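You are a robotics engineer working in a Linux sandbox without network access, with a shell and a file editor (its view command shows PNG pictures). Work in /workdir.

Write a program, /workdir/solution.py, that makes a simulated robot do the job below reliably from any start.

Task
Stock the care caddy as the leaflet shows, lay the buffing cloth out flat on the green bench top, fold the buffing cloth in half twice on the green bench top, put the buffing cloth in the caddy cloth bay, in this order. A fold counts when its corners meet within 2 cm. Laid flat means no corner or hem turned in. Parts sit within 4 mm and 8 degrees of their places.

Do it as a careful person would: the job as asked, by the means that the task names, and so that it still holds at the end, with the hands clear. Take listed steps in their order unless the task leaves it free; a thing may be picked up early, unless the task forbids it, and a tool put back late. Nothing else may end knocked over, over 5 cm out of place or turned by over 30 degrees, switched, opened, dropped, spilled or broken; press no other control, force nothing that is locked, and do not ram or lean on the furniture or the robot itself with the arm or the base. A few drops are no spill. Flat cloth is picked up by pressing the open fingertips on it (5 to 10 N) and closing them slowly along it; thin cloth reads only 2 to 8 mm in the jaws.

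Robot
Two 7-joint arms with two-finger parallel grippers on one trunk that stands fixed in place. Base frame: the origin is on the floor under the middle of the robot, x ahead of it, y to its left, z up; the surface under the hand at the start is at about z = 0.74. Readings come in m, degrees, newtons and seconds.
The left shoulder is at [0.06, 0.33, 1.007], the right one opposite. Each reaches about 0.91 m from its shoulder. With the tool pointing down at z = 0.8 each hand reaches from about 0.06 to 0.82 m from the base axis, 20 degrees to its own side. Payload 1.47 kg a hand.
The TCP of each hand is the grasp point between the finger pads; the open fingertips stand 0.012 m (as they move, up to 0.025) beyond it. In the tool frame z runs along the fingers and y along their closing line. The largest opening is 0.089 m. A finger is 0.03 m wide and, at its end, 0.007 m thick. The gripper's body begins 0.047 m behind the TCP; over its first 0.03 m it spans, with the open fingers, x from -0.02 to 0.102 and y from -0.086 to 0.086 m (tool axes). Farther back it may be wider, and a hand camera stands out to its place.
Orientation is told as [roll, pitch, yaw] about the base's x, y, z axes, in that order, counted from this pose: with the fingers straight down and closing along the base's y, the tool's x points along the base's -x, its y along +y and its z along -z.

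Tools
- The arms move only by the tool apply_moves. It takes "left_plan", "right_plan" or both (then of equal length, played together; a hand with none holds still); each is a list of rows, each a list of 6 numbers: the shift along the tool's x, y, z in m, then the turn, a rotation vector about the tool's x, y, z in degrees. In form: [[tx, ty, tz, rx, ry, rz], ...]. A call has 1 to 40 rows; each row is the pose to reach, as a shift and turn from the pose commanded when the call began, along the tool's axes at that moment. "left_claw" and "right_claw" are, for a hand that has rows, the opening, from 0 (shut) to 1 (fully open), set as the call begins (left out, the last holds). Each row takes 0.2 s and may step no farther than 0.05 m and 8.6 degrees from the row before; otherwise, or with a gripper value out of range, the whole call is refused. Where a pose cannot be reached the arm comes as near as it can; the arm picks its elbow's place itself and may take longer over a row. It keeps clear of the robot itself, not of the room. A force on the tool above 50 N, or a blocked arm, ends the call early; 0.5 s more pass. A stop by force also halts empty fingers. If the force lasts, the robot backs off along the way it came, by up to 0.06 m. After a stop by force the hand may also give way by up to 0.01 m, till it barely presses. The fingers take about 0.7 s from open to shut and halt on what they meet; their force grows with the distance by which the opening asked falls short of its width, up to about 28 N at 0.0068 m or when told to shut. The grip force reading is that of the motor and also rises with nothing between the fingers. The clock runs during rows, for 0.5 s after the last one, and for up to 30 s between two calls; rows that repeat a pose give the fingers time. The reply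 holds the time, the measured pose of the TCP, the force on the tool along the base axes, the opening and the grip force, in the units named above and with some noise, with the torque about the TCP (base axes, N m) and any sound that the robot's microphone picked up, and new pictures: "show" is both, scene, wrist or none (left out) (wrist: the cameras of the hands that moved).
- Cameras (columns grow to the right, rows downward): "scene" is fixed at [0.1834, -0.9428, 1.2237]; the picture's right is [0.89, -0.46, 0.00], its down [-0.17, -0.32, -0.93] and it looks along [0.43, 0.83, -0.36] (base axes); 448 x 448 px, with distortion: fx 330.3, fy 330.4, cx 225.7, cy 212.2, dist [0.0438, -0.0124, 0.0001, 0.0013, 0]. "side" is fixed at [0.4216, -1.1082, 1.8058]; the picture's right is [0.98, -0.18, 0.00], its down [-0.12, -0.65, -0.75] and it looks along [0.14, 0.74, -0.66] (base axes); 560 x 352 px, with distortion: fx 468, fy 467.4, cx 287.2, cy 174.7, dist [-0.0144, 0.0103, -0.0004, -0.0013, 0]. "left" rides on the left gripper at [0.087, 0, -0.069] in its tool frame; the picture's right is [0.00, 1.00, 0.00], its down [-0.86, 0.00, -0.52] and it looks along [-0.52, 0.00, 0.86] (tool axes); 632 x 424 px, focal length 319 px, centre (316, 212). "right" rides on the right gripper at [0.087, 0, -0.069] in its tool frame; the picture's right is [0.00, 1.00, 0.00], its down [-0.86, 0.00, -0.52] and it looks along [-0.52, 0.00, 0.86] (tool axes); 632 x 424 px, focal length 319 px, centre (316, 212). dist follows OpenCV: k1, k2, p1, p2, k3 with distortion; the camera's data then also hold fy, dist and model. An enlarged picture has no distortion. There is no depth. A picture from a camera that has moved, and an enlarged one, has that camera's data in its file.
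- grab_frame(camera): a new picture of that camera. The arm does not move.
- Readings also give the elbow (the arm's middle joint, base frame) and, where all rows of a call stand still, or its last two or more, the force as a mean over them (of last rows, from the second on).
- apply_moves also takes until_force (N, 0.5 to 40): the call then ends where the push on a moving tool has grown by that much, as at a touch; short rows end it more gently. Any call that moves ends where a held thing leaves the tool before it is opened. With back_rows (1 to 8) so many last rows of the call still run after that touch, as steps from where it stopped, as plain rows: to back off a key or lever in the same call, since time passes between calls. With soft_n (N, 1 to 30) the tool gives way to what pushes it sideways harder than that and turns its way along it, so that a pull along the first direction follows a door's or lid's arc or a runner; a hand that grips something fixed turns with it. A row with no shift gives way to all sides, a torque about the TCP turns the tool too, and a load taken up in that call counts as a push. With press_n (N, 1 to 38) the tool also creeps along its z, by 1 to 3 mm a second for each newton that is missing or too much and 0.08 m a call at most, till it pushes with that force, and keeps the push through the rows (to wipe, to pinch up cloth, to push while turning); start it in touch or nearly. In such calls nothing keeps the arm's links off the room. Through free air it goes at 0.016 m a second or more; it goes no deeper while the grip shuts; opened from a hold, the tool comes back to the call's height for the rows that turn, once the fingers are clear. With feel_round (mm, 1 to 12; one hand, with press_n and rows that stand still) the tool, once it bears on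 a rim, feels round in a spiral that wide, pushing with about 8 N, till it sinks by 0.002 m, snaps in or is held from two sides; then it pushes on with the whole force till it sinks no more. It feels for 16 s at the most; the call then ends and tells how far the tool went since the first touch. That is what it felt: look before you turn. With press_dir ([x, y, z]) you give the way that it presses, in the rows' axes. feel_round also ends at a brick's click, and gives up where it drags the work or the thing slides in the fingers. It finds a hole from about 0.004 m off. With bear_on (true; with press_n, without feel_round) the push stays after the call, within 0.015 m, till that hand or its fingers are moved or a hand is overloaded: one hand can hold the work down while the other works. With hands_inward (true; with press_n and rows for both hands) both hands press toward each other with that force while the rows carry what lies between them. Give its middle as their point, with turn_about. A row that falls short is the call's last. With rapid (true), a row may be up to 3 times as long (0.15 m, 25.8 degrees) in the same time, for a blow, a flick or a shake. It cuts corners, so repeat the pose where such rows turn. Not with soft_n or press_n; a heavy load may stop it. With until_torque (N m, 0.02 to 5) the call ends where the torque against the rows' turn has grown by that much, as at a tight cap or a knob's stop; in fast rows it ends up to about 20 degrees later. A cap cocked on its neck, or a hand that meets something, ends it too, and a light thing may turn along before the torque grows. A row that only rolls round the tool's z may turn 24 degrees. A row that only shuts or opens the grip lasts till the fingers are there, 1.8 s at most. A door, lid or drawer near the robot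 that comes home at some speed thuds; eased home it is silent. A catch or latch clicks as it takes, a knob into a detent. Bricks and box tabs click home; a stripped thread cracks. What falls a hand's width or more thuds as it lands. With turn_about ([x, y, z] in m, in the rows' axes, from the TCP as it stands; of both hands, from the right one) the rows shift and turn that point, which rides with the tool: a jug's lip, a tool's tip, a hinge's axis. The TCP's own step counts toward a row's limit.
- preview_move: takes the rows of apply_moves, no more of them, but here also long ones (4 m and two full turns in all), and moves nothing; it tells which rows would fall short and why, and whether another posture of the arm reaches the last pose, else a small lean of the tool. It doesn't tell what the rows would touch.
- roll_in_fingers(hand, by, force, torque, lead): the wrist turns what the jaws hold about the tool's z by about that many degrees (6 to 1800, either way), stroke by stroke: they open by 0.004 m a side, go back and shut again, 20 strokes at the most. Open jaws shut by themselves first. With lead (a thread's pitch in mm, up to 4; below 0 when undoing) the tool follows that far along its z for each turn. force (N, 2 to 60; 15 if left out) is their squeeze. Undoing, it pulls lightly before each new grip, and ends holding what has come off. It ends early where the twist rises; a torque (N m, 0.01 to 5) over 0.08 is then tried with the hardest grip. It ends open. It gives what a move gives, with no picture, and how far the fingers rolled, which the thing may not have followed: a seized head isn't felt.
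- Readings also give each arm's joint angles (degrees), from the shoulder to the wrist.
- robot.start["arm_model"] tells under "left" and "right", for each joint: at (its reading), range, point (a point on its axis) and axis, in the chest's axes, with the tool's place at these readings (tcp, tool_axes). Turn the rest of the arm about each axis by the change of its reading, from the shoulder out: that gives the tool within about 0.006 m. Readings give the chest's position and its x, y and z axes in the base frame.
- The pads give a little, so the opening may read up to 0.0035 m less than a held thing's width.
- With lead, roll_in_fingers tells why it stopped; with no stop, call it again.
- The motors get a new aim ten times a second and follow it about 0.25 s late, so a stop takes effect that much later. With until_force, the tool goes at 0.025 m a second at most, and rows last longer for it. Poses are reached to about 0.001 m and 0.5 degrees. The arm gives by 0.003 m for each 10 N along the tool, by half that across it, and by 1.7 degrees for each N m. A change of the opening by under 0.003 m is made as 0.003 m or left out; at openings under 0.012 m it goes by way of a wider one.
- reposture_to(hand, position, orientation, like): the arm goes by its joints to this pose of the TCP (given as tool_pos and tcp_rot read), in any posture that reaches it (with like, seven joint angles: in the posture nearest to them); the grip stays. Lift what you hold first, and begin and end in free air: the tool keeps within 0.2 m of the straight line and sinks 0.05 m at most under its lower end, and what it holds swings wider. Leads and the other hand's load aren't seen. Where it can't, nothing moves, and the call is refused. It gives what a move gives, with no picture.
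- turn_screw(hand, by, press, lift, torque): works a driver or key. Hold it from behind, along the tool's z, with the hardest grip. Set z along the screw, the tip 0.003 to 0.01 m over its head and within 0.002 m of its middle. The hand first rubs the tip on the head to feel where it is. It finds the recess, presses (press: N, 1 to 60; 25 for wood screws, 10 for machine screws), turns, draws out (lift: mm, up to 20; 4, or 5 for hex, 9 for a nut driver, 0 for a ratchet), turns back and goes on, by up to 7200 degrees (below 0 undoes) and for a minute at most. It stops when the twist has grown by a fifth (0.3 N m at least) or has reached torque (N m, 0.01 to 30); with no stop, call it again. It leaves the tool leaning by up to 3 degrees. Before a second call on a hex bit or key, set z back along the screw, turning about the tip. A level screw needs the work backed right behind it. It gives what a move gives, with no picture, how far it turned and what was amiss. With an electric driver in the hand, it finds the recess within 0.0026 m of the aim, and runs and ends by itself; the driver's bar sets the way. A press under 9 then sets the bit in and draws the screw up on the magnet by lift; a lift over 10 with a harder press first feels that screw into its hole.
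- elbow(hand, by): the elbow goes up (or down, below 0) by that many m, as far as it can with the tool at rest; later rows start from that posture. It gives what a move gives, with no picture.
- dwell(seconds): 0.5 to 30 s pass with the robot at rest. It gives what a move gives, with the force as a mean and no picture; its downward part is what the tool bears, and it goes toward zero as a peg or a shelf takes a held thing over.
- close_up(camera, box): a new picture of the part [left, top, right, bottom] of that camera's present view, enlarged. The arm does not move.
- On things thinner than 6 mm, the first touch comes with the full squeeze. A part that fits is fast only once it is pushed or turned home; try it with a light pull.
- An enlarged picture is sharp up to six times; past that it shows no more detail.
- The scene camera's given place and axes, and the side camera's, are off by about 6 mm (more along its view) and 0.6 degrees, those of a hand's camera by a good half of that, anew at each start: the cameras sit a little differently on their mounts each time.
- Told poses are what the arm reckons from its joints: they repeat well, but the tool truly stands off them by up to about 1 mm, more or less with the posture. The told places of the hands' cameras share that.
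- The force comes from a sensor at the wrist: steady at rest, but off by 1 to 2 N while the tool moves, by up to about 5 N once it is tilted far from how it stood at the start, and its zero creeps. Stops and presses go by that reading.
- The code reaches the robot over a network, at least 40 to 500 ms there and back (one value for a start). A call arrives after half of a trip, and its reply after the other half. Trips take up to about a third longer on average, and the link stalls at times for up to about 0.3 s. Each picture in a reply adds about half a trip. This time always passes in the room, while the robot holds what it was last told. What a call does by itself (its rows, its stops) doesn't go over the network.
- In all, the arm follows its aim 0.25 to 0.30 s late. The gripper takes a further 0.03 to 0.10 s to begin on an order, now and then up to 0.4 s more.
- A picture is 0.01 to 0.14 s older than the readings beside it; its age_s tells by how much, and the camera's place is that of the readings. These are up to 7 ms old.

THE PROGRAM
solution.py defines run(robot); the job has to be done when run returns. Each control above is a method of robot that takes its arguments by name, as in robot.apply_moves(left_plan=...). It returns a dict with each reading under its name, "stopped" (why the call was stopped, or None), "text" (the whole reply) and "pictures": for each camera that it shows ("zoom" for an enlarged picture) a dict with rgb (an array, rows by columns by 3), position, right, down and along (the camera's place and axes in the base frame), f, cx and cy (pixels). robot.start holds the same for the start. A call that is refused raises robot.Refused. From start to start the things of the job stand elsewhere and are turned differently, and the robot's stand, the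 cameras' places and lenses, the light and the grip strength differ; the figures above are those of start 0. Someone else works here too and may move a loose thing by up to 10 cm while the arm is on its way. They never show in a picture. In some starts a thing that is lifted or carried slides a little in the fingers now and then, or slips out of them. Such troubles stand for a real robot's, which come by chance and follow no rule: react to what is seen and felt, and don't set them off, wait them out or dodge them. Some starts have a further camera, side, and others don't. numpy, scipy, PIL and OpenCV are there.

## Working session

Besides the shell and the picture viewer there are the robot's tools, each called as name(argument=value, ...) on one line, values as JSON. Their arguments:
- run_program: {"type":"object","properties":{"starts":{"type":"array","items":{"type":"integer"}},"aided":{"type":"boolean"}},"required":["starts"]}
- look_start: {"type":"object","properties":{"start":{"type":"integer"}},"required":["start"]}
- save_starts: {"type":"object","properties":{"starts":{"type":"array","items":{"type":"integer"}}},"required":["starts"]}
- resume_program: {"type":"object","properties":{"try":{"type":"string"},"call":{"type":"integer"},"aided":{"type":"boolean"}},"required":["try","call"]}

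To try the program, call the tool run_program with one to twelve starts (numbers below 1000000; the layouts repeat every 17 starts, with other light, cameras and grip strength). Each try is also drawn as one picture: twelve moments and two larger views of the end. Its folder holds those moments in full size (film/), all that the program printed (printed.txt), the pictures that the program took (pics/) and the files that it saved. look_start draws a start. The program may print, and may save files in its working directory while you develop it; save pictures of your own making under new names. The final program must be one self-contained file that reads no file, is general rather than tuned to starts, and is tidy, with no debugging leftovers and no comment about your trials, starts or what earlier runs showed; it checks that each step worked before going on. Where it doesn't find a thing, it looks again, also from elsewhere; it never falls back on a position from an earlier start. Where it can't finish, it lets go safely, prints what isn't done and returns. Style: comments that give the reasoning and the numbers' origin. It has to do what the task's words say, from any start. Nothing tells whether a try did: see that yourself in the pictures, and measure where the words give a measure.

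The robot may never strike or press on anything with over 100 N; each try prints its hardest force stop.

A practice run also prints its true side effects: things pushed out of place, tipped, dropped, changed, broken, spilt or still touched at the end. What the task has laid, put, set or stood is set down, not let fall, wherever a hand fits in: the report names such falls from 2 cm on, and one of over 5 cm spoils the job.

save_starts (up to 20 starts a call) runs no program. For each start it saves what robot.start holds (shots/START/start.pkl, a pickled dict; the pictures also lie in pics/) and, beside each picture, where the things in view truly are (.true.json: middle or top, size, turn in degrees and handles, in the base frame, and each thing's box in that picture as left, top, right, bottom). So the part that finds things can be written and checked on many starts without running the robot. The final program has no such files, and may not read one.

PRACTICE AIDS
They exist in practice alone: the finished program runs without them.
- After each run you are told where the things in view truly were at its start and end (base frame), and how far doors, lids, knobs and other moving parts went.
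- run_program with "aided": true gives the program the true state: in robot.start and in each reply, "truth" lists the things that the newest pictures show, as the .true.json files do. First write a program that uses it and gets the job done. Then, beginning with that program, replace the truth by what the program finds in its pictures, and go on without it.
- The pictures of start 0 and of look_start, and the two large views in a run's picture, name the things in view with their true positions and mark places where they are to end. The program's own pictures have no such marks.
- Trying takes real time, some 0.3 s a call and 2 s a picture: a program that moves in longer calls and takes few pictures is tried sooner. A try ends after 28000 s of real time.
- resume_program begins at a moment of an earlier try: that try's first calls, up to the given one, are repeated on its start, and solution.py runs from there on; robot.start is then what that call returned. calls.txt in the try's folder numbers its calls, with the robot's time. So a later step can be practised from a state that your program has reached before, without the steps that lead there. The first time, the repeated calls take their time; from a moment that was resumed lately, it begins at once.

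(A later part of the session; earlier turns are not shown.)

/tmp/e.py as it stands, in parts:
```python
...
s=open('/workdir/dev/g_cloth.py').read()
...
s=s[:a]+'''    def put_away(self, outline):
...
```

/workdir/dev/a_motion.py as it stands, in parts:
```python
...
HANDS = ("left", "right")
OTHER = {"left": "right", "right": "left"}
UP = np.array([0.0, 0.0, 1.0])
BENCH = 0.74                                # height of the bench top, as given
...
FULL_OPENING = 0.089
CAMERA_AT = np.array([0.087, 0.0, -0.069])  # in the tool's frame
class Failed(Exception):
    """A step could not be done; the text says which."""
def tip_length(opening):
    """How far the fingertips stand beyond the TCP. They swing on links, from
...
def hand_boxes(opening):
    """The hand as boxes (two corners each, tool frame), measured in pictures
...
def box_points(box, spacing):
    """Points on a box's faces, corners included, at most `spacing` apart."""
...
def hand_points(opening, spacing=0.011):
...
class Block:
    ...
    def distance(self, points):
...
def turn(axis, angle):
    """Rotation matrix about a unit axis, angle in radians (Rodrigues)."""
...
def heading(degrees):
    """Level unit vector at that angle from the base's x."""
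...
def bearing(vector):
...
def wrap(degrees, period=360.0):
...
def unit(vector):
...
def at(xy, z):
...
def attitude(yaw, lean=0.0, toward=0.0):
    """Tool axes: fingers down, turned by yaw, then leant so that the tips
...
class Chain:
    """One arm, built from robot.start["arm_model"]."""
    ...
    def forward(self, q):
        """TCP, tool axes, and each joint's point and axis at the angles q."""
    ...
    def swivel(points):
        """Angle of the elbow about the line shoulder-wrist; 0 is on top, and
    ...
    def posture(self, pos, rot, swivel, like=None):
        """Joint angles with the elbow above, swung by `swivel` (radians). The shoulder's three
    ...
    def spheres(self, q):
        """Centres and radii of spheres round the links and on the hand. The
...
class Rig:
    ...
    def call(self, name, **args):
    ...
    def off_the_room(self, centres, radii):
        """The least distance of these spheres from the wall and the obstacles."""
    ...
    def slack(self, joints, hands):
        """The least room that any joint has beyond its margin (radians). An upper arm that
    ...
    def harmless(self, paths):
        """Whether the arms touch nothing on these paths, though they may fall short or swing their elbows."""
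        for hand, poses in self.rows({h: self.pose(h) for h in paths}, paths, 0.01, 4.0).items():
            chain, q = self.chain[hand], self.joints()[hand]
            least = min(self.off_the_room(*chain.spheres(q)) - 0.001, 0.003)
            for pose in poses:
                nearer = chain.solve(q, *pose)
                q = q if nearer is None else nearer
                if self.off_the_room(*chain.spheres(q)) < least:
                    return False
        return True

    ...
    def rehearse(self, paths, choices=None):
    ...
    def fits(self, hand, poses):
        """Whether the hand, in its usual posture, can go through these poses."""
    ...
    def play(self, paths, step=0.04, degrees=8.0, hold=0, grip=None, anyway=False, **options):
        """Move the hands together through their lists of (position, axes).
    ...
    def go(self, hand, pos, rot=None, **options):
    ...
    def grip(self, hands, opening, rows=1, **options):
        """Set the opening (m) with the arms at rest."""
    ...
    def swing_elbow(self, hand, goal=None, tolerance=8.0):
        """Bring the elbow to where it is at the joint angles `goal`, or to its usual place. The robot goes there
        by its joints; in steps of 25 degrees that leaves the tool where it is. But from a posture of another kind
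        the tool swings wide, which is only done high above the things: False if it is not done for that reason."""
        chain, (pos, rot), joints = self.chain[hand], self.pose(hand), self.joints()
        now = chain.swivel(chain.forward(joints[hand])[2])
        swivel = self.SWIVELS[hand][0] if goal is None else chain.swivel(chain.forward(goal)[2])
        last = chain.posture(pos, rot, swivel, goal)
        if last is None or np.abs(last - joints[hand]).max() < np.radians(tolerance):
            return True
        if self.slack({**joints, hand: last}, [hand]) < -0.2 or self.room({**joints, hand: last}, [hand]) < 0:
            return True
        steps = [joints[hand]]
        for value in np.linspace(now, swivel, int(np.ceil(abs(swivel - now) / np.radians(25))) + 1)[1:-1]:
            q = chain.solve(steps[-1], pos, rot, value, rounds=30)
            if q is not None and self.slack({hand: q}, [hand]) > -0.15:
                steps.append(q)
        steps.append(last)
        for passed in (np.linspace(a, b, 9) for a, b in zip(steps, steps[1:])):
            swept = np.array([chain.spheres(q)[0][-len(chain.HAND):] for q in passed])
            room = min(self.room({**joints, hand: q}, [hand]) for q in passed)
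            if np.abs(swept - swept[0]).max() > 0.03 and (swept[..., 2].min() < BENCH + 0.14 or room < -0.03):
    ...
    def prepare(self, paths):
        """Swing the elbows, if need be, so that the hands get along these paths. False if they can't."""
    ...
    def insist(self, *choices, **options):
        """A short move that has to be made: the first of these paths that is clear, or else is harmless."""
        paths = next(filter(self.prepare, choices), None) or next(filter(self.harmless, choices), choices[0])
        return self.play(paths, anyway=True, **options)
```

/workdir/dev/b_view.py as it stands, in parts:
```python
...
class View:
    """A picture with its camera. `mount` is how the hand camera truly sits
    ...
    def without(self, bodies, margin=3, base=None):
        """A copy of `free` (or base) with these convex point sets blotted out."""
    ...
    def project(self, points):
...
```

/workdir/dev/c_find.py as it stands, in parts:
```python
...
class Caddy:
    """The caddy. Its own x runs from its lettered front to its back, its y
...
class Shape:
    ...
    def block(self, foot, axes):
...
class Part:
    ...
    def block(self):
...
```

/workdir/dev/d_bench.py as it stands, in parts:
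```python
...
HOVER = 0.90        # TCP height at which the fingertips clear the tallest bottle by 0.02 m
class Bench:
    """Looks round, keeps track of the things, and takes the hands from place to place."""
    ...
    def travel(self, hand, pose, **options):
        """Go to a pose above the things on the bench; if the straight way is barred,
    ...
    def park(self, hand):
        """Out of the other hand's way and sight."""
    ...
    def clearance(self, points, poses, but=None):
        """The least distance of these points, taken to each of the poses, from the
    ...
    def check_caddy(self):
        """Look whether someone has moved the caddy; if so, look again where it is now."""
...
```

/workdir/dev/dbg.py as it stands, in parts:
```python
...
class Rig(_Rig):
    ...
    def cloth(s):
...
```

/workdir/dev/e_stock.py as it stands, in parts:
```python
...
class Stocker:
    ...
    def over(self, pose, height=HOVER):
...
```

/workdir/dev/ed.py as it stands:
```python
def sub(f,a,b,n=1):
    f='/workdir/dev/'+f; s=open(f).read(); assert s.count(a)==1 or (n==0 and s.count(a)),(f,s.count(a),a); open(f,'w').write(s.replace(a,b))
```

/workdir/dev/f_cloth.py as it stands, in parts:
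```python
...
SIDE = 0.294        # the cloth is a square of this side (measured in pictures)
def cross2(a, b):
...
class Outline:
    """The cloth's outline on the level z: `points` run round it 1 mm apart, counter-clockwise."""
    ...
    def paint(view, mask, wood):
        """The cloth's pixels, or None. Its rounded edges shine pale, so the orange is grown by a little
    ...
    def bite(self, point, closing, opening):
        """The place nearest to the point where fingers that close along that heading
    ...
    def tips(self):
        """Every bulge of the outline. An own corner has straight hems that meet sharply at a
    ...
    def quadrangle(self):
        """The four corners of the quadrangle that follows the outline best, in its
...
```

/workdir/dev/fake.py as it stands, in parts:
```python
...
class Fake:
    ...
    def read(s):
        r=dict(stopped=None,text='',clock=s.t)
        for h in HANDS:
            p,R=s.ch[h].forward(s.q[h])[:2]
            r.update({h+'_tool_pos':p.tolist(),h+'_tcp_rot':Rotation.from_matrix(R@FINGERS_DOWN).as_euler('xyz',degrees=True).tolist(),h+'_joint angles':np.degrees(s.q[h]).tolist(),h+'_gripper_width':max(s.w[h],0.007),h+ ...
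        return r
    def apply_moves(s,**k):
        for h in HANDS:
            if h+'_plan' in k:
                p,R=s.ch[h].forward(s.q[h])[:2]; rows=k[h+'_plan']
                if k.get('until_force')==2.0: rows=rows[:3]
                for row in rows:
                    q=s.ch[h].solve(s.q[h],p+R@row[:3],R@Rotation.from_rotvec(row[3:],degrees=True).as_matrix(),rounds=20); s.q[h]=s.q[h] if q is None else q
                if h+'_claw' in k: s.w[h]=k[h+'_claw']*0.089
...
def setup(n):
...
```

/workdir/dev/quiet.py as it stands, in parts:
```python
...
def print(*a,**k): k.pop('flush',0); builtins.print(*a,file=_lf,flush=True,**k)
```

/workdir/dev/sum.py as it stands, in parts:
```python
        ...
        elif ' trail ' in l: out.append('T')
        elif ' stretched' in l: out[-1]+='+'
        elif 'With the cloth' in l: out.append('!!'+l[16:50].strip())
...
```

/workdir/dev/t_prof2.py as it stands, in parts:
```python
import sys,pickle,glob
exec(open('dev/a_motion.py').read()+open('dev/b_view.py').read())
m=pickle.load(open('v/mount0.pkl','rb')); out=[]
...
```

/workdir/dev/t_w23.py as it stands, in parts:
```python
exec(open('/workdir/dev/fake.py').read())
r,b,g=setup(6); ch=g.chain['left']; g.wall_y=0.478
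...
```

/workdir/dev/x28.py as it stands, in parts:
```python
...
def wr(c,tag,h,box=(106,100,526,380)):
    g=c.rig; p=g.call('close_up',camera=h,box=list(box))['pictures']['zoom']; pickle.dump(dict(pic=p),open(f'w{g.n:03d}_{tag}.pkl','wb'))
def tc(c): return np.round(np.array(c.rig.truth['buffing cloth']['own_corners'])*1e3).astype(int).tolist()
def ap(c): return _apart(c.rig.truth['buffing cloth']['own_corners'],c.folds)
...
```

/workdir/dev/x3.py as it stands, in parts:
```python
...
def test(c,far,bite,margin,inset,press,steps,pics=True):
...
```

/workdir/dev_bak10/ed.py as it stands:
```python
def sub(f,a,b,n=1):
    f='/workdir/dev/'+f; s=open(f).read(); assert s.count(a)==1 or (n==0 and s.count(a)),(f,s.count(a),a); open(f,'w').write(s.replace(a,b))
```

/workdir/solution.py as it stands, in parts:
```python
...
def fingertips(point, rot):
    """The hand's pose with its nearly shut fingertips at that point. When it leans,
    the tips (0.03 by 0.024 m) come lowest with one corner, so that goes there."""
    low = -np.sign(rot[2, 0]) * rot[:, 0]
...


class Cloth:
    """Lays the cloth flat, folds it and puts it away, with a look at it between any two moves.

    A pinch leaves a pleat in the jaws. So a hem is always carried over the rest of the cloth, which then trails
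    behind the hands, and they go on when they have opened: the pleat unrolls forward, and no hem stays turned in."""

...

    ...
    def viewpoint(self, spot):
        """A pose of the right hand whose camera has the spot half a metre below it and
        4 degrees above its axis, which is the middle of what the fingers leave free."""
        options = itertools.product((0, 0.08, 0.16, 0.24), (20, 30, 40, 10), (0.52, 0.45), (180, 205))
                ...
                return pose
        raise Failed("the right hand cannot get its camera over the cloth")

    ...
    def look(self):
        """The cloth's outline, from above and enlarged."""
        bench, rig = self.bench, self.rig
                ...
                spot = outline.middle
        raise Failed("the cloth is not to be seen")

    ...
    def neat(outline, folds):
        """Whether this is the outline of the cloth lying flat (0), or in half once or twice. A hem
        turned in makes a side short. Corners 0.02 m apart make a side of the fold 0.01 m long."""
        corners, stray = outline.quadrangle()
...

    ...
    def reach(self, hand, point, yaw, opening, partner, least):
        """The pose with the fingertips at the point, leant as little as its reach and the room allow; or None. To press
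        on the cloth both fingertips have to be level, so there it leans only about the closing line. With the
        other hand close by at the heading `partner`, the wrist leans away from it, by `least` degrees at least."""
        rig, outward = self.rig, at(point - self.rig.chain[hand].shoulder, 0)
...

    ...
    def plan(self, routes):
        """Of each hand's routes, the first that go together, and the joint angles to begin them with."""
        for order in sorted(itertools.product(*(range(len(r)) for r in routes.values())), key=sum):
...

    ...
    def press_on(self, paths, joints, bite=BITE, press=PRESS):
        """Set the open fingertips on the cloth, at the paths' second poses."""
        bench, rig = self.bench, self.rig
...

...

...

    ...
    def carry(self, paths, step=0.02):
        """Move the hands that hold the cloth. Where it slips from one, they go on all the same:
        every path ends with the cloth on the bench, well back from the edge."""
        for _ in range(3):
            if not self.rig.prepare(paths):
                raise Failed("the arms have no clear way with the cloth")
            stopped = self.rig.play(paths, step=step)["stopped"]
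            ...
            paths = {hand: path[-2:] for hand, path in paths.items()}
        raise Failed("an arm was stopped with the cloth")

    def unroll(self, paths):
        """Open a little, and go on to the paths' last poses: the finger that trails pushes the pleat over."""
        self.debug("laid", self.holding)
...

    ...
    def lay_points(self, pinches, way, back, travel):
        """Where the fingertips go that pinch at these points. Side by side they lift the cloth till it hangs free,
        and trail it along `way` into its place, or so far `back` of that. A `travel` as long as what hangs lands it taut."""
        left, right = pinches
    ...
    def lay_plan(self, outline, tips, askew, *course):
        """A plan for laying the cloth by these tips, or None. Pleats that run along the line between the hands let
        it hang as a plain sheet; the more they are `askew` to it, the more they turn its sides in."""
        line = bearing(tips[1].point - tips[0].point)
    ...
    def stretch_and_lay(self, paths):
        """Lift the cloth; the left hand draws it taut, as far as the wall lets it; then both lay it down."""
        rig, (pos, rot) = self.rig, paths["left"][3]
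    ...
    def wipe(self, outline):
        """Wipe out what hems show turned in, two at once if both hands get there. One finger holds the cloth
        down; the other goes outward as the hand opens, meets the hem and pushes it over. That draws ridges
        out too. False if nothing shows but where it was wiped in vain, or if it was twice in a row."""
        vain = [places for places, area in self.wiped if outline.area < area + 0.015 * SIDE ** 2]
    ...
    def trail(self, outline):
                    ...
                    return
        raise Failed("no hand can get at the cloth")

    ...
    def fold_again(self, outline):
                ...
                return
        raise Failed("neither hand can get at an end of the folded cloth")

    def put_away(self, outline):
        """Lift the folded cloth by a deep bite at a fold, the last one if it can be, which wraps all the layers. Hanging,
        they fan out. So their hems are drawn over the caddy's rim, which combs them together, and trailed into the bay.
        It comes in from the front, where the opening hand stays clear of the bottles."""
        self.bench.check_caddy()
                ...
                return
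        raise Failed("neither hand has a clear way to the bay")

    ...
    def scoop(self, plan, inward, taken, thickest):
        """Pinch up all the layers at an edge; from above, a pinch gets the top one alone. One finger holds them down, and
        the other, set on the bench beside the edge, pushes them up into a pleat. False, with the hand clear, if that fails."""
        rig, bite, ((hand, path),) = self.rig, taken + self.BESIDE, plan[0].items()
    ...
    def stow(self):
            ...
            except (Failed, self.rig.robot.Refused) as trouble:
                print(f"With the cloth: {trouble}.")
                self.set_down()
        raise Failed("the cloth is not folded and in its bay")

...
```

```bash
cd /workdir; cat > /tmp/e1.py <<'E'
exec(open('/workdir/dev/ed.py').read())
sub('a_motion.py','''        by its joints; in steps of 25 degrees that leaves the tool where it is. But from a posture of another kind
        the tool swings wide, which is only done high above the things: False if it is not done for that reason."""''','''        by its joints; the tool then dips by 15 mm in a step of 25 degrees, or by 2.5 mm in one of 10. From a posture of
        another kind it swings wide, which is only done high above the things: False if it is not done for that reason."""''')
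sub('a_motion.py','''        steps = [joints[hand]]
        for value in np.linspace(now, swivel, int(np.ceil(abs(swivel - now) / np.radians(25))) + 1)[1:-1]:''','''        steps, step = [joints[hand]], np.radians(10 if pos[2] < BENCH + 0.07 else 25)
        for value in np.linspace(now, swivel, int(np.ceil(abs(swivel - now) / step)) + 1)[1:-1]:''')
sub('a_motion.py','''            least = min(self.off_the_room(*chain.spheres(q)) - 0.001, 0.003)''','''            least = min(self.off_the_room(*chain.spheres(q)) - 0.002, 0.02)''')
sub('a_motion.py','''        paths = next(filter(self.prepare, choices), None) or next(filter(self.harmless, choices), choices[0])
        return self.play(paths, anyway=True, **options)''','''        tests = (lambda paths: self.way(paths, lenient=True)[0], self.prepare, self.harmless)
        return self.play(next((paths for test in tests for paths in choices if test(paths)), choices[0]), anyway=True, **options)''')
E
python3 /tmp/e1.py
cp dev/g_cloth.py dev/old_g_cloth.txt
cat > dev/g_cloth.py <<'E'


# ---------------------------------------------------------------------------
# Handling the cloth
# ---------------------------------------------------------------------------
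def fingertips(point, rot):
    """The hand's pose with its nearly shut fingertips at that point. When it leans,
    the tips (0.03 by 0.024 m) come lowest with one corner, so that goes there."""
    low = -np.sign(rot[2, 0]) * rot[:, 0]
    corner = at(min(0.011, 0.065 * abs(low[2])) * low, 0.014 * low[2] - 0.012 * abs(rot[2, 1]))
    return point - tip_length(0.01) * rot[:, 2] - corner, rot


def part_of(paths, first, last):
    return {hand: path[first:last] for hand, path in paths.items()}


class Fingers:
    """Plans and makes the hands' moves with the cloth. A path is a list of poses: above the
    place where the fingers take hold, on that place, and then on to where they let go."""

    BITE = 0.045        # the fingers are set down this far apart: a much shorter span will not buckle
    PRESS = 7.0         # N, of the 5 to 10 that the task gives
    LIGHT = 2.5         # N: too little to drag the lower of two layers along
    BESIDE = 0.008      # a finger that is to miss the cloth is set down this far from its edge
    PLEAT = 0.0018      # the jaws read more than this on a pleat,
    SINGLE = 0.0037     # and no more than this on a pleat of one layer
    LAYER = 0.0014      # the height of a layer under a fingertip

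    def __init__(self, bench):
        self.bench, self.rig = bench, bench.rig
        self.front = bench.caddy.pose[0] - 0.25 if bench.front is None else bench.front
        self.holding = []       # the hands that have the cloth

    def fingertip(self, hand):
        pos, rot = self.rig.pose(hand)
        return pos + tip_length(0.01) * rot[:, 2]

    def held(self, hands=None):
        return all(self.rig.opening(hand) > self.PLEAT for hand in hands or self.holding)

    # -- planning -----------------------------------------------------------------------
    def clear(self, pose, opening):
        hand, (pos, rot) = hand_points(opening, 0.02), pose
        # `fingertips` has reckoned with the length of the shut fingers.
        pos = pos + (tip_length(0.01) - tip_length(opening)) * rot[:, 2]
        return (self.bench.clearance(hand, [(pos + 0.004 * UP, rot)]) > 0.002
                and all(block.distance(pos + hand @ rot.T).min() > 0.012 for block in self.rig.obstacles))

    def reach(self, hand, point, yaw, opening, partner, least):
        """The pose with the fingertips at the point, leant as little as its reach and the room allow; or None. To press
        on the cloth both fingertips have to be level, so there it leans only about the closing line. With the
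        other hand close by at the heading `partner`, the wrist leans away from it, by `least` degrees at least."""
        rig, outward = self.rig, at(point - self.rig.chain[hand].shoulder, 0)
        toward = bearing(outward) + 180 * (np.linalg.norm(outward) < 0.45) if partner is None else partner
        if point[2] < self.bench.caddy.height(point) + 0.003:
            toward = yaw + 180 * (abs(wrap(toward - yaw)) > 90)
        for lean in range(least, 41, 10):
            pose = fingertips(point, attitude(yaw, lean, toward))
            q = rig.chain[hand].posture(*pose, rig.SWIVELS[hand][0])
            if q is not None and rig.slack({hand: q}, [hand]) > 0.04 and q[3] > np.radians(36) and self.clear(pose, opening):
                return pose
        return None

    def route(self, hand, points, yaw, turned=0.0, openings=(BITE, 0.02), partner=None, least=0, turning=(1, 3)):
        """The path on which a hand comes down on the first point and goes through the others, turning by so many degrees
        between the two poses that `turning` numbers; or None. The openings are those at the first point and at the last."""
        poses = []
        for i, point in enumerate([at(points[0], HOVER - 0.04)] + points):
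            by = np.interp(i, turning, (0, turned))
            opening = openings[0] if i < 2 else openings[1] if i == len(points) else 0.01
            poses.append(self.reach(hand, point, yaw + by, opening, None if partner is None else partner + by, least))
            if poses[-1] is None or points[0][0] < self.front + 0.005:
                return None
        return poses

    def routes(self, hand, points, closing, *args, **options):
        """The paths for fingers that close along that heading, with the camera on either side; the more upright first."""
        yaws = sorted((closing + 90, closing - 90), key=lambda yaw: abs(wrap(yaw - 205)))
        routes = filter(None, (self.route(hand, points, yaw, *args, **options) for yaw in yaws))
        return sorted(routes, key=lambda poses: round(poses[1][1][2, 2], 1))

    def plan(self, routes):
        """Of each hand's routes, the first that go together, and the joint angles to begin them with."""
        for order in sorted(itertools.product(*(range(len(r)) for r in routes.values())), key=sum):
            paths = {hand: routes[hand][i] for hand, i in zip(routes, order)}
            joints = self.rig.rehearse(paths)
            if joints is not None:
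                return paths, joints
        return None

    def plan_for_one(self, points, *args, **options):
        """A plan for the hand that stays more upright on its way through the points; or None."""
        options = [(round(path[1][1][2, 2] + path[-1][1][2, 2], 2), hand, path) for hand in HANDS[::-1]
                   for path in self.routes(hand, points, *args, **options)]
        for _, hand, path in sorted(options, key=lambda o: o[0]):
            self.bench.park(OTHER[hand])
            plan = self.plan({hand: [path]})
            if plan is not None:
                return plan
        return None

    # -- taking hold ----------------------------------------------------------------------
    def press_on(self, paths, joints, bite=BITE, press=PRESS):
        """Set the open fingertips on the cloth, at the paths' second poses."""
        bench, rig = self.bench, self.rig
        hands = [hand for hand in HANDS[::-1] if hand in paths]

        def bring(order):
            for hand in order:
                for raised in (0, 0.15, 0):
                    bench.travel(hand, (paths[hand][0][0] + raised * UP, paths[hand][0][1]), grip=bite)
                    if rig.swing_elbow(hand, joints[hand]) and not raised:
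                        break

        try:
            bring(hands)
        except Failed:      # the hand that came first is in the other's way
            bench.park("right")
            bring(hands[::-1])
        short = tip_length(0.01) - tip_length(bite)
        for height, options in ((0.02, {"step": 0.03}), (0.003, {"step": 0.005, "until_force": 4})):
            rig.play({hand: [(paths[hand][1][0] + (height - short) * UP, paths[hand][1][1])] for hand in hands}, **options)
        self.holding = self.holding + hands
        rig.grip(hands, bite, rows=4, press_n=press)

    def pinch(self, paths, joints, press, thickest=1.0):
        """Pinch up the cloth from above. False, with the cloth smoothed down again and the hands
        clear, if a hand has nothing, or only the bare hem, which would slip out; or too much."""
        rig, hands = self.rig, list(paths)
        self.press_on(paths, joints, press=press)
        rig.grip(hands, 0.0, rows=5, press_n=press)
        self.debug("shut", hands)
        empty = [hand for hand in hands if not self.held([hand])]
        if empty and press == self.LIGHT:
            for opening in (self.BITE, 0.0):
                rig.grip(empty, opening, rows=5, press_n=self.PRESS)
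            self.debug("shut", hands)
        if self.held(hands) and max(map(rig.opening, hands)) <= thickest:
            return True
        rig.grip(hands, self.BITE, rows=4, press_n=3)
        self.lift_off(hands)
        return False

    def slide(self, stays, openings, press, rotation=None):
        """Go from the first of these openings through the others, pressing on the cloth. Of each hand, the
        finger on the side `stays` remains where it is. `rotation` gives the hand's axes at each opening."""
        rig = self.rig
        for before, opening in zip(openings, openings[1:]):
            paths = {}
            for hand, stay in stays.items():
                pos, rot = rig.pose(hand)
                side, after = np.sign(rot[:, 1] @ stay) / 2, rot if rotation is None else rotation(hand, opening)
                finger = pos + rot @ (0, side * before, tip_length(before))
                paths[hand] = [(finger - after @ (0, side * opening, tip_length(opening)), after)]
            rig.play(paths, step=0.011, grip=opening, hold=1, anyway=True, press_n=press)

    def scoop_point(self, edge, inward, taken):
        return at(edge + (taken - self.BESIDE) / 2 * inward, BENCH)

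    def scoop(self, plan, inwards, taken, layers):
        """Pinch up all the layers at an edge; from above, a pinch gets the top one alone. One finger holds them down, and
        the other, set on the bench beside the edge, pushes them up into a pleat. False, with the hands clear, if that fails."""
        rig, bite, (paths, joints), hands = self.rig, taken + self.BESIDE, plan, list(inwards)
        press, thinnest, thickest = {1: (5, self.PLEAT, 0.008), 2: (7, 0.0045, 0.0125), 4: (7, 0.008, 0.02)}[layers]

        def tipped(hand, opening):
            """So that the outer finger stays on the bench, lower than the inner one by the layers' height."""
            drop = self.variant(f"drop{layers}", layers * self.LAYER)
            angle = min(drop / (opening + 0.007), 0.12, 0.06 * layers ** 2 - 0.03)
            return turn(np.cross(inwards[hand], UP), angle) @ paths[hand][1][1]

        down = {hand: [path[0], (path[1][0] + tip_length(bite) * (path[1][1] - tipped(hand, bite))[:, 2], tipped(hand, bite))]
                for hand, path in paths.items()}
        self.press_on(down, joints, bite, press)
        self.slide(inwards, np.linspace(bite, 0, int(bite / 0.01) + 2), press, tipped)
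        rig.grip(hands, 0, rows=4, press_n=press)
        self.debug("scoop", hands)
        # The hem may butt on the outer finger and prop the jaws open. Met aslant, it folds.
        for hand, twist in itertools.product(hands, (20, -20)):
            if rig.opening(hand) > thickest:
                rig.grip(hand, 0.02, rows=3, press_n=2)
                rot = turn(UP, np.radians(twist)) @ tipped(hand, 0.02)
                rig.go(hand, self.fingertip(hand) - tip_length(0.01) * rot[:, 2], rot, anyway=True)
                rig.grip(hand, 0, rows=5, press_n=press)
                self.debug("scoop", [hand])
        if all(thinnest < rig.opening(hand) <= thickest for hand in hands):
            return True
        # The bite is undone as it was made, which spreads the pleat out again.
        self.slide(inwards, np.linspace(0.012, bite + 0.01, 4), 3, tipped)
        self.lift_off()
        return False

    # -- carrying and letting go ----------------------------------------------------------
    def carry(self, paths, step=0.02):
        """Move the hands that hold the cloth. Where it slips from one, they go on all the same:
        every path ends with the cloth on the bench, well back from the edge."""
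        for _ in range(3):
            if not self.rig.prepare(paths):
                raise Failed("the arms have no clear way with the cloth")
            stopped = self.rig.play(paths, step=step)["stopped"]
            self.debug("carried", list(paths))
            if not stopped:
                return
            if self.held():
                break
            paths = part_of(paths, -2, None)
        raise Failed("an arm was stopped with the cloth")

    def unroll(self, paths, pat=False):
        """Open a little, and go on to the paths' last poses: the finger that trails pushes the pleat over."""
        self.debug("laid", self.holding)
        self.rig.grip(self.holding, 0.02, rows=2)
        self.rig.insist(part_of(paths, -1, None), step=0.01)
        if pat:
            self.rig.grip(self.holding, 0.02, rows=6, press_n=self.PRESS)
        self.lift_off()

    def lift_off(self, hands=None):
        rig, hands = self.rig, hands or self.holding
        self.holding = [hand for hand in self.holding if hand not in hands]
        paths = {}
        for hand in hands:
            # A wrist at full stretch cannot rise; leaning the fingers outward brings it nearer.
            pos, rot = rig.pose(hand)
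            lean = np.clip(np.radians(55) - rig.joints()[hand][3], 0, 0.2)
            paths[hand] = [(pos + 0.05 * UP, turn(unit(np.cross(pos - rig.chain[hand].shoulder, UP)), lean) @ rot)]
        rig.insist(paths, step=0.02)

    def set_down(self):
        """Lower what the hands still hold onto the bench, and let it go."""
        rig = self.rig
        for hand in self.holding:
            pos, rot = rig.pose(hand)
            path = {hand: [fingertips(at((max(pos[0], self.front + 0.1), pos[1]), self.bench.caddy.height(pos) + 0.02), rot)]}
            if path[hand][0][0][2] < pos[2] and rig.prepare(path):
                rig.play(path, step=0.02, until_force=8)
        if self.holding:
            rig.grip(self.holding, self.BITE, rows=2)
            self.lift_off()


class Cloth(Fingers):
    """Lays the cloth flat, folds it and puts it away, with a look at it between any two moves.

    A pinch leaves a pleat in the jaws. So a hem is always carried over the rest of the cloth, which then trails
    behind the hands, and they go on when they have opened: the pleat unrolls forward, and no hem stays turned in."""

    HANGING = SIDE - Fingers.BITE               # from a pinch at a hem, so much hangs; the rest is in the jaws
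    DRAWN = SIDE * np.sqrt(2) - Fingers.BITE    # and so much from a pinch at a corner

    def __init__(self, bench):
        super().__init__(bench)
        # The cloth's place is on the green top between the caddy and the wall, with room for a finger
        # all round. `near` is the x of its near hem, where the elbows still bend well, and `right` the y of its right one.
        self.near = max(self.front + 0.04, 0.29)
        self.right = 0.05 + max(bench.caddy.point((s * Caddy.HALF[0], Caddy.HALF[1]), 0)[1] for s in (1, -1))
        self.middle = np.array([self.near + SIDE / 2, self.right + SIDE / 2, BENCH])
        self.spot = self.middle + (0.06, 0.03, 0)      # where to look for it first
        self.spent = []         # since it was last moved: points by which it could not be taken,
        self.wiped = []         # and where it was wiped, with its area before that
        self.tail = None        # where one of its own corners is known to lie
        self.trails = 0         # how often the left hand has trailed it without letting go
        self.lays = []          # the ways along which it has been laid since it was last in a heap
        self.folds = None       # how often it has been folded since it lay flat; None if it is in disorder
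        self.spines = []        # the ways that its folds face

    def moved(self, spot):
        self.spot, self.spent, self.wiped, self.tail = spot, [], [], None

    # -- seeing -------------------------------------------------------------------
    def viewpoint(self, spot):
        """A pose of the right hand whose camera has the spot half a metre below it and
        4 degrees above its axis, which is the middle of what the fingers leave free."""
        options = itertools.product((0, 0.08, 0.16, 0.24), (20, 30, 40, 10), (0.52, 0.45), (180, 205))
        for aside, lean, height, yaw in sorted(options, key=lambda o: np.hypot(o[0], 0.008 * (o[1] - 24)) - o[2]):
            rot = attitude(yaw, lean, yaw + 180)
            eye = at(spot, BENCH + height) + height * np.tan(np.radians(lean - 27)) * heading(yaw) - (0, aside, 0)
            pose = eye - rot @ CAMERA_AT, rot
            if self.rig.fits("right", [pose]):
                return pose
        raise Failed("the right hand cannot get its camera over the cloth")

    def outline(self, view, z):
        rig, (pos, rot) = self.rig, self.rig.pose("left")
        arm = [pos + box_points(box, 0.05) @ rot.T for box in hand_boxes(rig.opening("left"))]
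        arm += [centre + radius * np.vstack([np.eye(3), -np.eye(3)]) * 1.3
                for centre, radius in zip(*rig.chain["left"].spheres(rig.joints()["left"])) if radius]
        mask = view.without(arm, base=self.bench.mask(view))
        pixels = Outline.paint(view, mask, view.without([self.bench.caddy.corners()], base=np.ones_like(mask)) == 0)
        return None if pixels is None else Outline(view, pixels, mask, z)

    def look(self):
        """The cloth's outline, from above and enlarged."""
        bench, rig = self.bench, self.rig
        if not self.holding:
            bench.park("left")
        for spot in (self.spot, self.middle, self.middle + (0.1, 0.15, 0), self.middle + (0, -0.25, 0)):
            for last in (False, False, True):
                z = bench.caddy.height(spot) + (0.002, 0.004, 0.008)[self.folds or 0]      # the height of its edges
                bench.travel("right", self.viewpoint(spot), grip=FULL_OPENING, hold=1)
                view = hand_view(rig, "right")
                outline = self.outline(view, z)
                if outline is None:
                    break
                if outline.whole or last or self.holding or np.linalg.norm((outline.middle - spot)[:2]) < 0.02:
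                    self.spot = outline.middle
                    rows, columns = np.nonzero(outline.pixels)
                    box = np.clip([columns.min() - 14, rows.min() - 14, columns.max() + 14, rows.max() + 14],
                                  0, view.rgb.shape[1::-1] * 2)
                    view = hand_view(rig, "right", rig.call("close_up", camera="right", box=box.tolist()))
                    return self.outline(view, z) or outline
                spot = outline.middle
        raise Failed("the cloth is not to be seen")

    def neat(self, outline, folds):
        """Whether this is the outline of the cloth lying flat (0), or in half once or twice. A hem
        turned in makes a side short. Corners 0.02 m apart make a side of the fold 0.01 m long."""
        corners, stray = outline.quadrangle()
        sides = np.linalg.norm(corners - np.roll(corners, 1, 0), axis=1)
        sizes = SIDE * np.array([(1, 1, 1, 1), (1, 0.5, 1, 0.5), (0.5, 0.5, 0.5, 0.5)][folds])
        off = min(np.abs(sides - np.roll(sizes, shift)).max() for shift in (0, 1))
        skew = abs(np.linalg.norm(corners[0] - corners[2]) - np.linalg.norm(corners[1] - corners[3]))
        return outline.whole and stray < (0.011, 0.016, 0.016)[folds] and off < (0.01, 0.014, 0.014)[folds] and skew < 0.02

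    # -- finding two corners of a hem -----------------------------------------------------
    def trail_points(self, way=heading(75)):
        """Where the cloth's tail comes down, and where the fingertips end that trail it across its place."""
        tail = np.array([self.near + 0.05, self.right - 0.02, BENCH])
        return tail, tail + (self.DRAWN - 0.015) * way

    def draw_out(self, outline):
        """One hand lifts the cloth by what looks most like a corner, and trails it across the bench.
        The left one keeps its hold then; the right one only brings it within the other's reach."""
        def rating(tip):
            known = self.tail is not None and np.linalg.norm((tip.point - self.tail)[:2]) < 0.025
            tries = sum(np.linalg.norm(tip.point - point) < 0.02 for point in self.spent)
            return tip.merit + 2 * known + 2 * np.linalg.norm(tip.point - outline.centre) - 1.5 * tries

        places = [(tip.point, bearing(tip.inward)) for tip in sorted(outline.tips(), key=rating, reverse=True)]
        tail, head = self.trail_points()
        for hand, (start, end) in zip(HANDS, ((tail, head), (self.middle + (0, 0.1, 0), tail + (0.05, 0.05, 0)))):
            self.bench.park(OTHER[hand])
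            for (place, inward), askew in itertools.product(places[:5] + [(outline.centre, 0)], (0, 45, -45, 90)):
                point = outline.bite(place, inward + askew, self.BITE)
                if point is None:
                    continue
                point[2] = self.bench.caddy.height(point)
                points = [point, at(point, BENCH + 0.2), at(start, BENCH + self.DRAWN + 0.02), at(end, BENCH + 0.016)]
                routes = [self.route(hand, points, inward + askew + side, wrap(170 - inward - askew - side)) for side in (90, -90)]
                plan = self.plan({hand: sorted(filter(None, routes), key=lambda path: round(path[1][1][2, 2], 1))})
                if plan is None:
                    continue
                self.debug("trail", [], place, (askew / 1e3,))
                self.spent.append(place)
                if self.pinch(*plan, self.LIGHT):
                    self.moved((start + end) / 2)
                    self.trails, self.lays = 1, []
                    self.carry(part_of(plan[0], 2, None), step=0.04)
                    self.debug("trailed", [hand])
                    if hand == "right":
                        self.set_down()
                return
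        raise Failed("no hand can get at the cloth")

    def take_second(self, outline):
        """The left hand holds the cloth, drawn out behind it. If that is by a corner, the next two corners lie
        somewhere at its sides: the right hand takes one that shows. If not, its tail is a corner."""
        held = self.fingertip("left")
        reaches = np.linalg.norm(outline.points - held[:2], axis=1)
        tail, length = at(outline.points[np.argmax(reaches)], BENCH), reaches.max()
        self.debug("drawn", ["left"], (length,), *[(tip.merit, np.linalg.norm(tip.point - held)) for tip in outline.tips() if tip.merit > 0.1])
        cornered = self.held() and length > self.DRAWN - 0.045 and self.rig.opening("left") < self.SINGLE + 0.001
        for tip in sorted(outline.tips(), key=lambda tip: -tip.merit) if cornered else ():
            if tip.merit > 0.25 and 0.19 < np.linalg.norm((tip.point - held)[:2]) < 0.29:
                plan = self.join_plan(outline, tip, tail)
                if plan is not None:
                    self.debug("join", [], tip.point, (tip.merit,))
                    (paths, joints), self.trails = plan, self.trails + 0.5
                    self.bench.park("right") if not self.rig.prepare({"left": paths["left"][1:2]}) else None
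                    self.carry({"left": paths["left"][1:2]})
                    self.rig.swing_elbow("left", joints["left"])
                    if self.pinch({"right": paths["right"]}, joints, self.LIGHT, self.SINGLE):
                        return self.stretch_and_lay(paths)
                    break
        if not (cornered and self.trails < 5 and self.trail_again()):
            self.set_down()
            self.tail = tail

    def trail_again(self):
        """With the wrist turned another way, the cloth falls on another side. False if the arm can't."""
        (tail, head), (pos, rot) = self.trail_points(), self.rig.pose("left")
        points = [at(self.fingertip("left"), BENCH + 0.016), at((tail + head) / 2, BENCH + 0.25), at(tail, BENCH + self.DRAWN + 0.02), at(head, BENCH + 0.016)]
        yaw, self.trails = bearing(-rot[:, 0]), int(self.trails) + 1
        self.bench.park("right")
        for goal in np.roll((260, 80, 215, 125), 2 - self.trails):
            path = self.route("left", points, yaw, goal - yaw % 360, openings=(0.01, 0.02))
            if path is not None and self.rig.prepare({"left": path[2:]}):
                self.moved((tail + head) / 2)
                self.carry({"left": path[2:]}, step=0.04)
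                self.debug("trailed", ["left"])
                return True
        return False

    def join_plan(self, outline, tip, tail):
        """A plan for the right hand to take that tip too, and for both to lay the cloth; or None. The
        left one turns so that the end of its pleat on that tip's side of the cloth faces the right one."""
        held, rot = at(self.fingertip("left"), BENCH + 0.012), self.rig.pose("left")[1]
        line, yaw = bearing(tip.point - held), bearing(-rot[:, 0])
        side = np.sign(cross2(tail - held, tip.point - held) * cross2(tail - held, heading(yaw))) or 1
        twist = np.clip(wrap(bearing(tip.inward) - line - 45, 90), -30, 30)
        for course, goal, askew, least in itertools.product(self.courses(heading(0)), (-90 * side, 90 * side), (0, 45), (0, 10)):
            closing = line + np.copysign(90 - askew, wrap(bearing(tip.inward) - line, 180)) + twist
            pinch = outline.bite(tip.point, closing, self.BITE)
            if pinch is not None:
                points = self.lay_points((held, at(pinch, BENCH)), *course)
                lean = {"partner": line + 180 + twist, "least": least} if least else {}
                right = self.routes("right", points["right"], closing, wrap(-90 - line) - twist, **lean)
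                left = right and self.route("left", points["left"], yaw, goal % 360 - yaw % 360, openings=(0.01, 0.02))
                plan = left and self.plan({"left": [left], "right": right})
                if plan:
                    return plan
        return None

    # -- laying it out flat -----------------------------------------------------------
    def pairs(self, outline):
        """Pairs of tips that may be the ends of a hem, one for the left hand and one for the right; the likeliest first."""
        rated, mostly_open = [], outline.area > 0.6 * SIDE ** 2
        # A hem that was pinched stays curled, and may tuck itself under as it trails. Laid the other way, it comes
        # out again. So the hem that was held is taken once more before the other one has its turn.
        again = self.lays and (len(self.lays) < 2 or self.lays[-1] @ self.lays[-2] > 0)
        for a, b in itertools.permutations(outline.tips(), 2):
            way, length = unit(b.point - a.point), np.linalg.norm(b.point - a.point)
            if way[1] > 0.15 or length < 0.16:
                continue
            angles = np.degrees(np.arccos(np.clip([a.inward @ way, -b.inward @ way], -1, 1)))
            angles *= np.sign(cross2(way, np.array([a.inward, b.inward]))) * np.sign(cross2(way, outline.centre - a.point))
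            across = cross2(way, outline.points - a.point[:2])
            beyond = min(across.max(), -across.min())       # a hem has all of the cloth on one side
            hem = np.exp(-(max(abs(length - 0.28) - 0.02, 0) / 0.03) ** 2 - (((angles - 45) / 40) ** 2).sum() - (beyond / 0.05) ** 2)
            merits = (0.1 + a.merit) * (0.1 + b.merit)
            if outline.area > 0.88 * SIDE ** 2 and self.lays:
                last_held = unit(at(a.point + b.point, 0) / 2 - at(outline.centre, 0)) @ self.lays[-1]
                merits = 1 + 0.9 * last_held * (1 if again else -1)
            tries = sum(np.linalg.norm(tip.point - point) < 0.03 for tip in (a, b) for point in self.spent)
            if hem > 0.01 if mostly_open else hem > 0.15 and max(a.merit, b.merit) > 0.5 and tries < 2:
                rated.append((merits * hem * 0.6 ** tries * (1 - 0.3 * way[1]), a, b))
        return [pair for _, *pair in sorted(rated, key=lambda r: -r[0])]

    def courses(self, way):
        """Courses on which to lay the cloth along that way, the best first: the x at which it begins to
        come down, and the x at which the fingertips land. As far apart as what hangs, they land it taut."""
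        courses = [(self.near + back, self.near + back + travel) for back, travel in ((0, 0.25), (0, 0.22), (0.02, 0.2), (0.03, 0.16))]
        if way[0] < 0:
            return [(end + 0.06, start + 0.06) for start, end in courses]
        # Drawn up over the bench's edge, 0.02 m in front of the green top, the trailing hem is combed straight.
        return [(self.front - 0.05, self.near + 0.25)] * (self.front > 0.27 and self.variant("comb", 1)) + courses

    def lay_points(self, pinches, start, end):
        """Where the fingertips go that pinch at these points. Side by side they lift
        the cloth till it hangs free, and trail it on that course into its place."""
        left, right = pinches
        way, lap = np.sign(end - start), 0.06 * (start < self.front)
        stages = [(max(start, self.near), self.HANGING + 0.028)]
        stages += [(start, self.HANGING + 0.028), (start, self.HANGING - 0.05)] if lap else [(start + 0.005 * way, self.HANGING + 0.01)]
        stages += [(end, max(self.HANGING - abs(end - start), 0) + 0.035), (end, 0.016), (end + 0.075 * way, 0.009)]
        stages = [np.array([x, self.right + 0.015, BENCH + z]) for x, z in stages]
        span = np.linalg.norm(right - left) * heading(90)
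        shift = stages[0] + span / 2 - (left + right) / 2
        return {hand: [point, at(point + 0.25 * shift, BENCH + 0.12)] + [stage + side * span for stage in stages]
                for hand, point, side in zip(HANDS, pinches, (1, 0))}

    def lay_plan(self, outline, tips, askew, course):
        """A plan for laying the cloth by these tips, or None. Pleats that run along the line between the hands let
        it hang as a plain sheet; the more they are `askew` to it, the more they turn its sides in."""
        line = bearing(tips[1].point - tips[0].point)
        # An own corner tells how its hem runs.
        twists = [(tip.merit > 0.3) * np.clip(wrap(bearing(tip.inward) - line - 45, 90), -30, 30) for tip in tips]
        closings = [line + np.copysign(90 - askew, wrap(bearing(tip.inward) - line, 180)) + twist for tip, twist in zip(tips, twists)]
        pinches = [outline.bite(tip.point, closing, self.BITE) for tip, closing in zip(tips, closings)]
        if any(point is None for point in pinches):
            return None
        points = self.lay_points([at(point, BENCH) for point in pinches], *course)
        close = np.linalg.norm(pinches[1] - pinches[0]) < 0.215 and askew == 0      # upright, the wrists need that much
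        routes = {}
        for hand, closing, twist, partner in zip(HANDS[::-1], closings[::-1], twists[::-1], (line + 180, line)):
            lean = {"partner": partner + twist, "least": 10} if close else {}
            routes[hand] = self.routes(hand, points[hand], closing, wrap(-90 - line) - twist, **lean)
            if not routes[hand]:
                return None
        return self.plan(routes)

    def lay_out(self, outline):
        """Take a hem in both hands, draw it taut, and lay the cloth down. False if no hem shows or none is in reach."""
        for a, b in self.pairs(outline)[:5]:
            way = heading(180 * (cross2(b.point - a.point, outline.centre - a.point) < 0))
            for askew, course in itertools.product((0, 45), self.courses(way)):
                plan = self.lay_plan(outline, (a, b), askew, course)
                if plan is not None:
                    self.debug("chose", [], a.point, b.point, (a.merit, b.merit), (askew / 1e3, way[0] / 1e3, abs(course[1] - course[0])))
                    self.spent += [a.point, b.point]
                    # Where it lies double, a light pinch may get the top layer alone, and the rest falls open.
                    if self.pinch(*plan, self.LIGHT if outline.area < 0.6 * SIDE ** 2 else self.PRESS):
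                        self.stretch_and_lay(plan[0])
                    return True
        return False

    def stretch_and_lay(self, paths):
        """Lift the cloth; the left hand draws it taut, as far as the wall lets it; then both lay it down."""
        rig, (pos, rot) = self.rig, paths["left"][3]
        self.moved(self.middle)
        self.lays.append(unit(at(paths["right"][-1][0] - paths["right"][3][0], 0)))

        def widened(by):
            return {"left": [(p + (0, by, 0), r) for p, r in paths["left"][3:]], "right": paths["right"][3:]}

        def possible(paths):
            return all(self.clear(pose, 0.02) for pose in paths["left"][-3:]) and rig.rehearse(paths, choices=3)

        self.carry(part_of(paths, 2, 4), step=0.03)
        most = min(1.3 * SIDE - (pos[1] - paths["right"][3][0][1]), 0.2)
        most = next((by for by in np.arange(most, 0, -0.02) if possible(widened(by))), 0.0)
        if most and self.held() and rig.prepare({"left": widened(most)["left"][:1]}):
            rig.go("left", pos + (0, most, 0), rot, step=0.005, until_force=2.0)
        self.debug("stretched", HANDS)
        # Eased by 4 mm, the hem lands straight but not under strain.
        paths = widened(max(rig.pose("left")[0][1] - pos[1] - 0.004, 0))
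        rig.prepare(paths)
        self.carry(part_of(paths, 0, -2), step=0.03)
        self.carry(part_of(paths, -2, -1))
        self.unroll(paths)

    def wipe(self, outline):
        """Wipe out what hems show turned in, two at once if both hands get there. One finger holds the cloth
        down; the other goes outward as the hand opens, meets the hem and pushes it over. That draws ridges
        out too. False if nothing shows but where it was wiped in vain, or if it was twice in a row."""
        vain = [places for places, area in self.wiped if outline.area < area + 0.015 * SIDE ** 2]
        flaps = [(point, way) for point, way in outline.flaps()
                 if len(vain) < 2 and all(np.linalg.norm(point - place) > 0.05 for place in sum(vain, []))]
        options = [dict(zip(HANDS, pair)) for pair in itertools.permutations(flaps[:4], 2) if pair[0][0][1] > pair[1][0][1] + 0.17]
        options += [{hand: flap} for flap in flaps for hand in HANDS[::-1]]
        openings = (0.013, 0.033, 0.052, 0.068, 0.08, FULL_OPENING)
        for aside, strokes in itertools.product((0, 35, -35), options):
            routes = {hand: self.routes(hand, [at(point + by * heading(way + aside), BENCH) for by in (0, 0.038)], way + aside,
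                                        openings=(openings[0], openings[-1])) for hand, (point, way) in strokes.items()}
            if "right" not in strokes and routes["left"]:
                self.bench.park("right")
            plan = self.plan(routes)
            if plan is not None:
                self.debug("wipe", [], *[(*point[:2], (way + aside) / 1e3) for point, way in strokes.values()])
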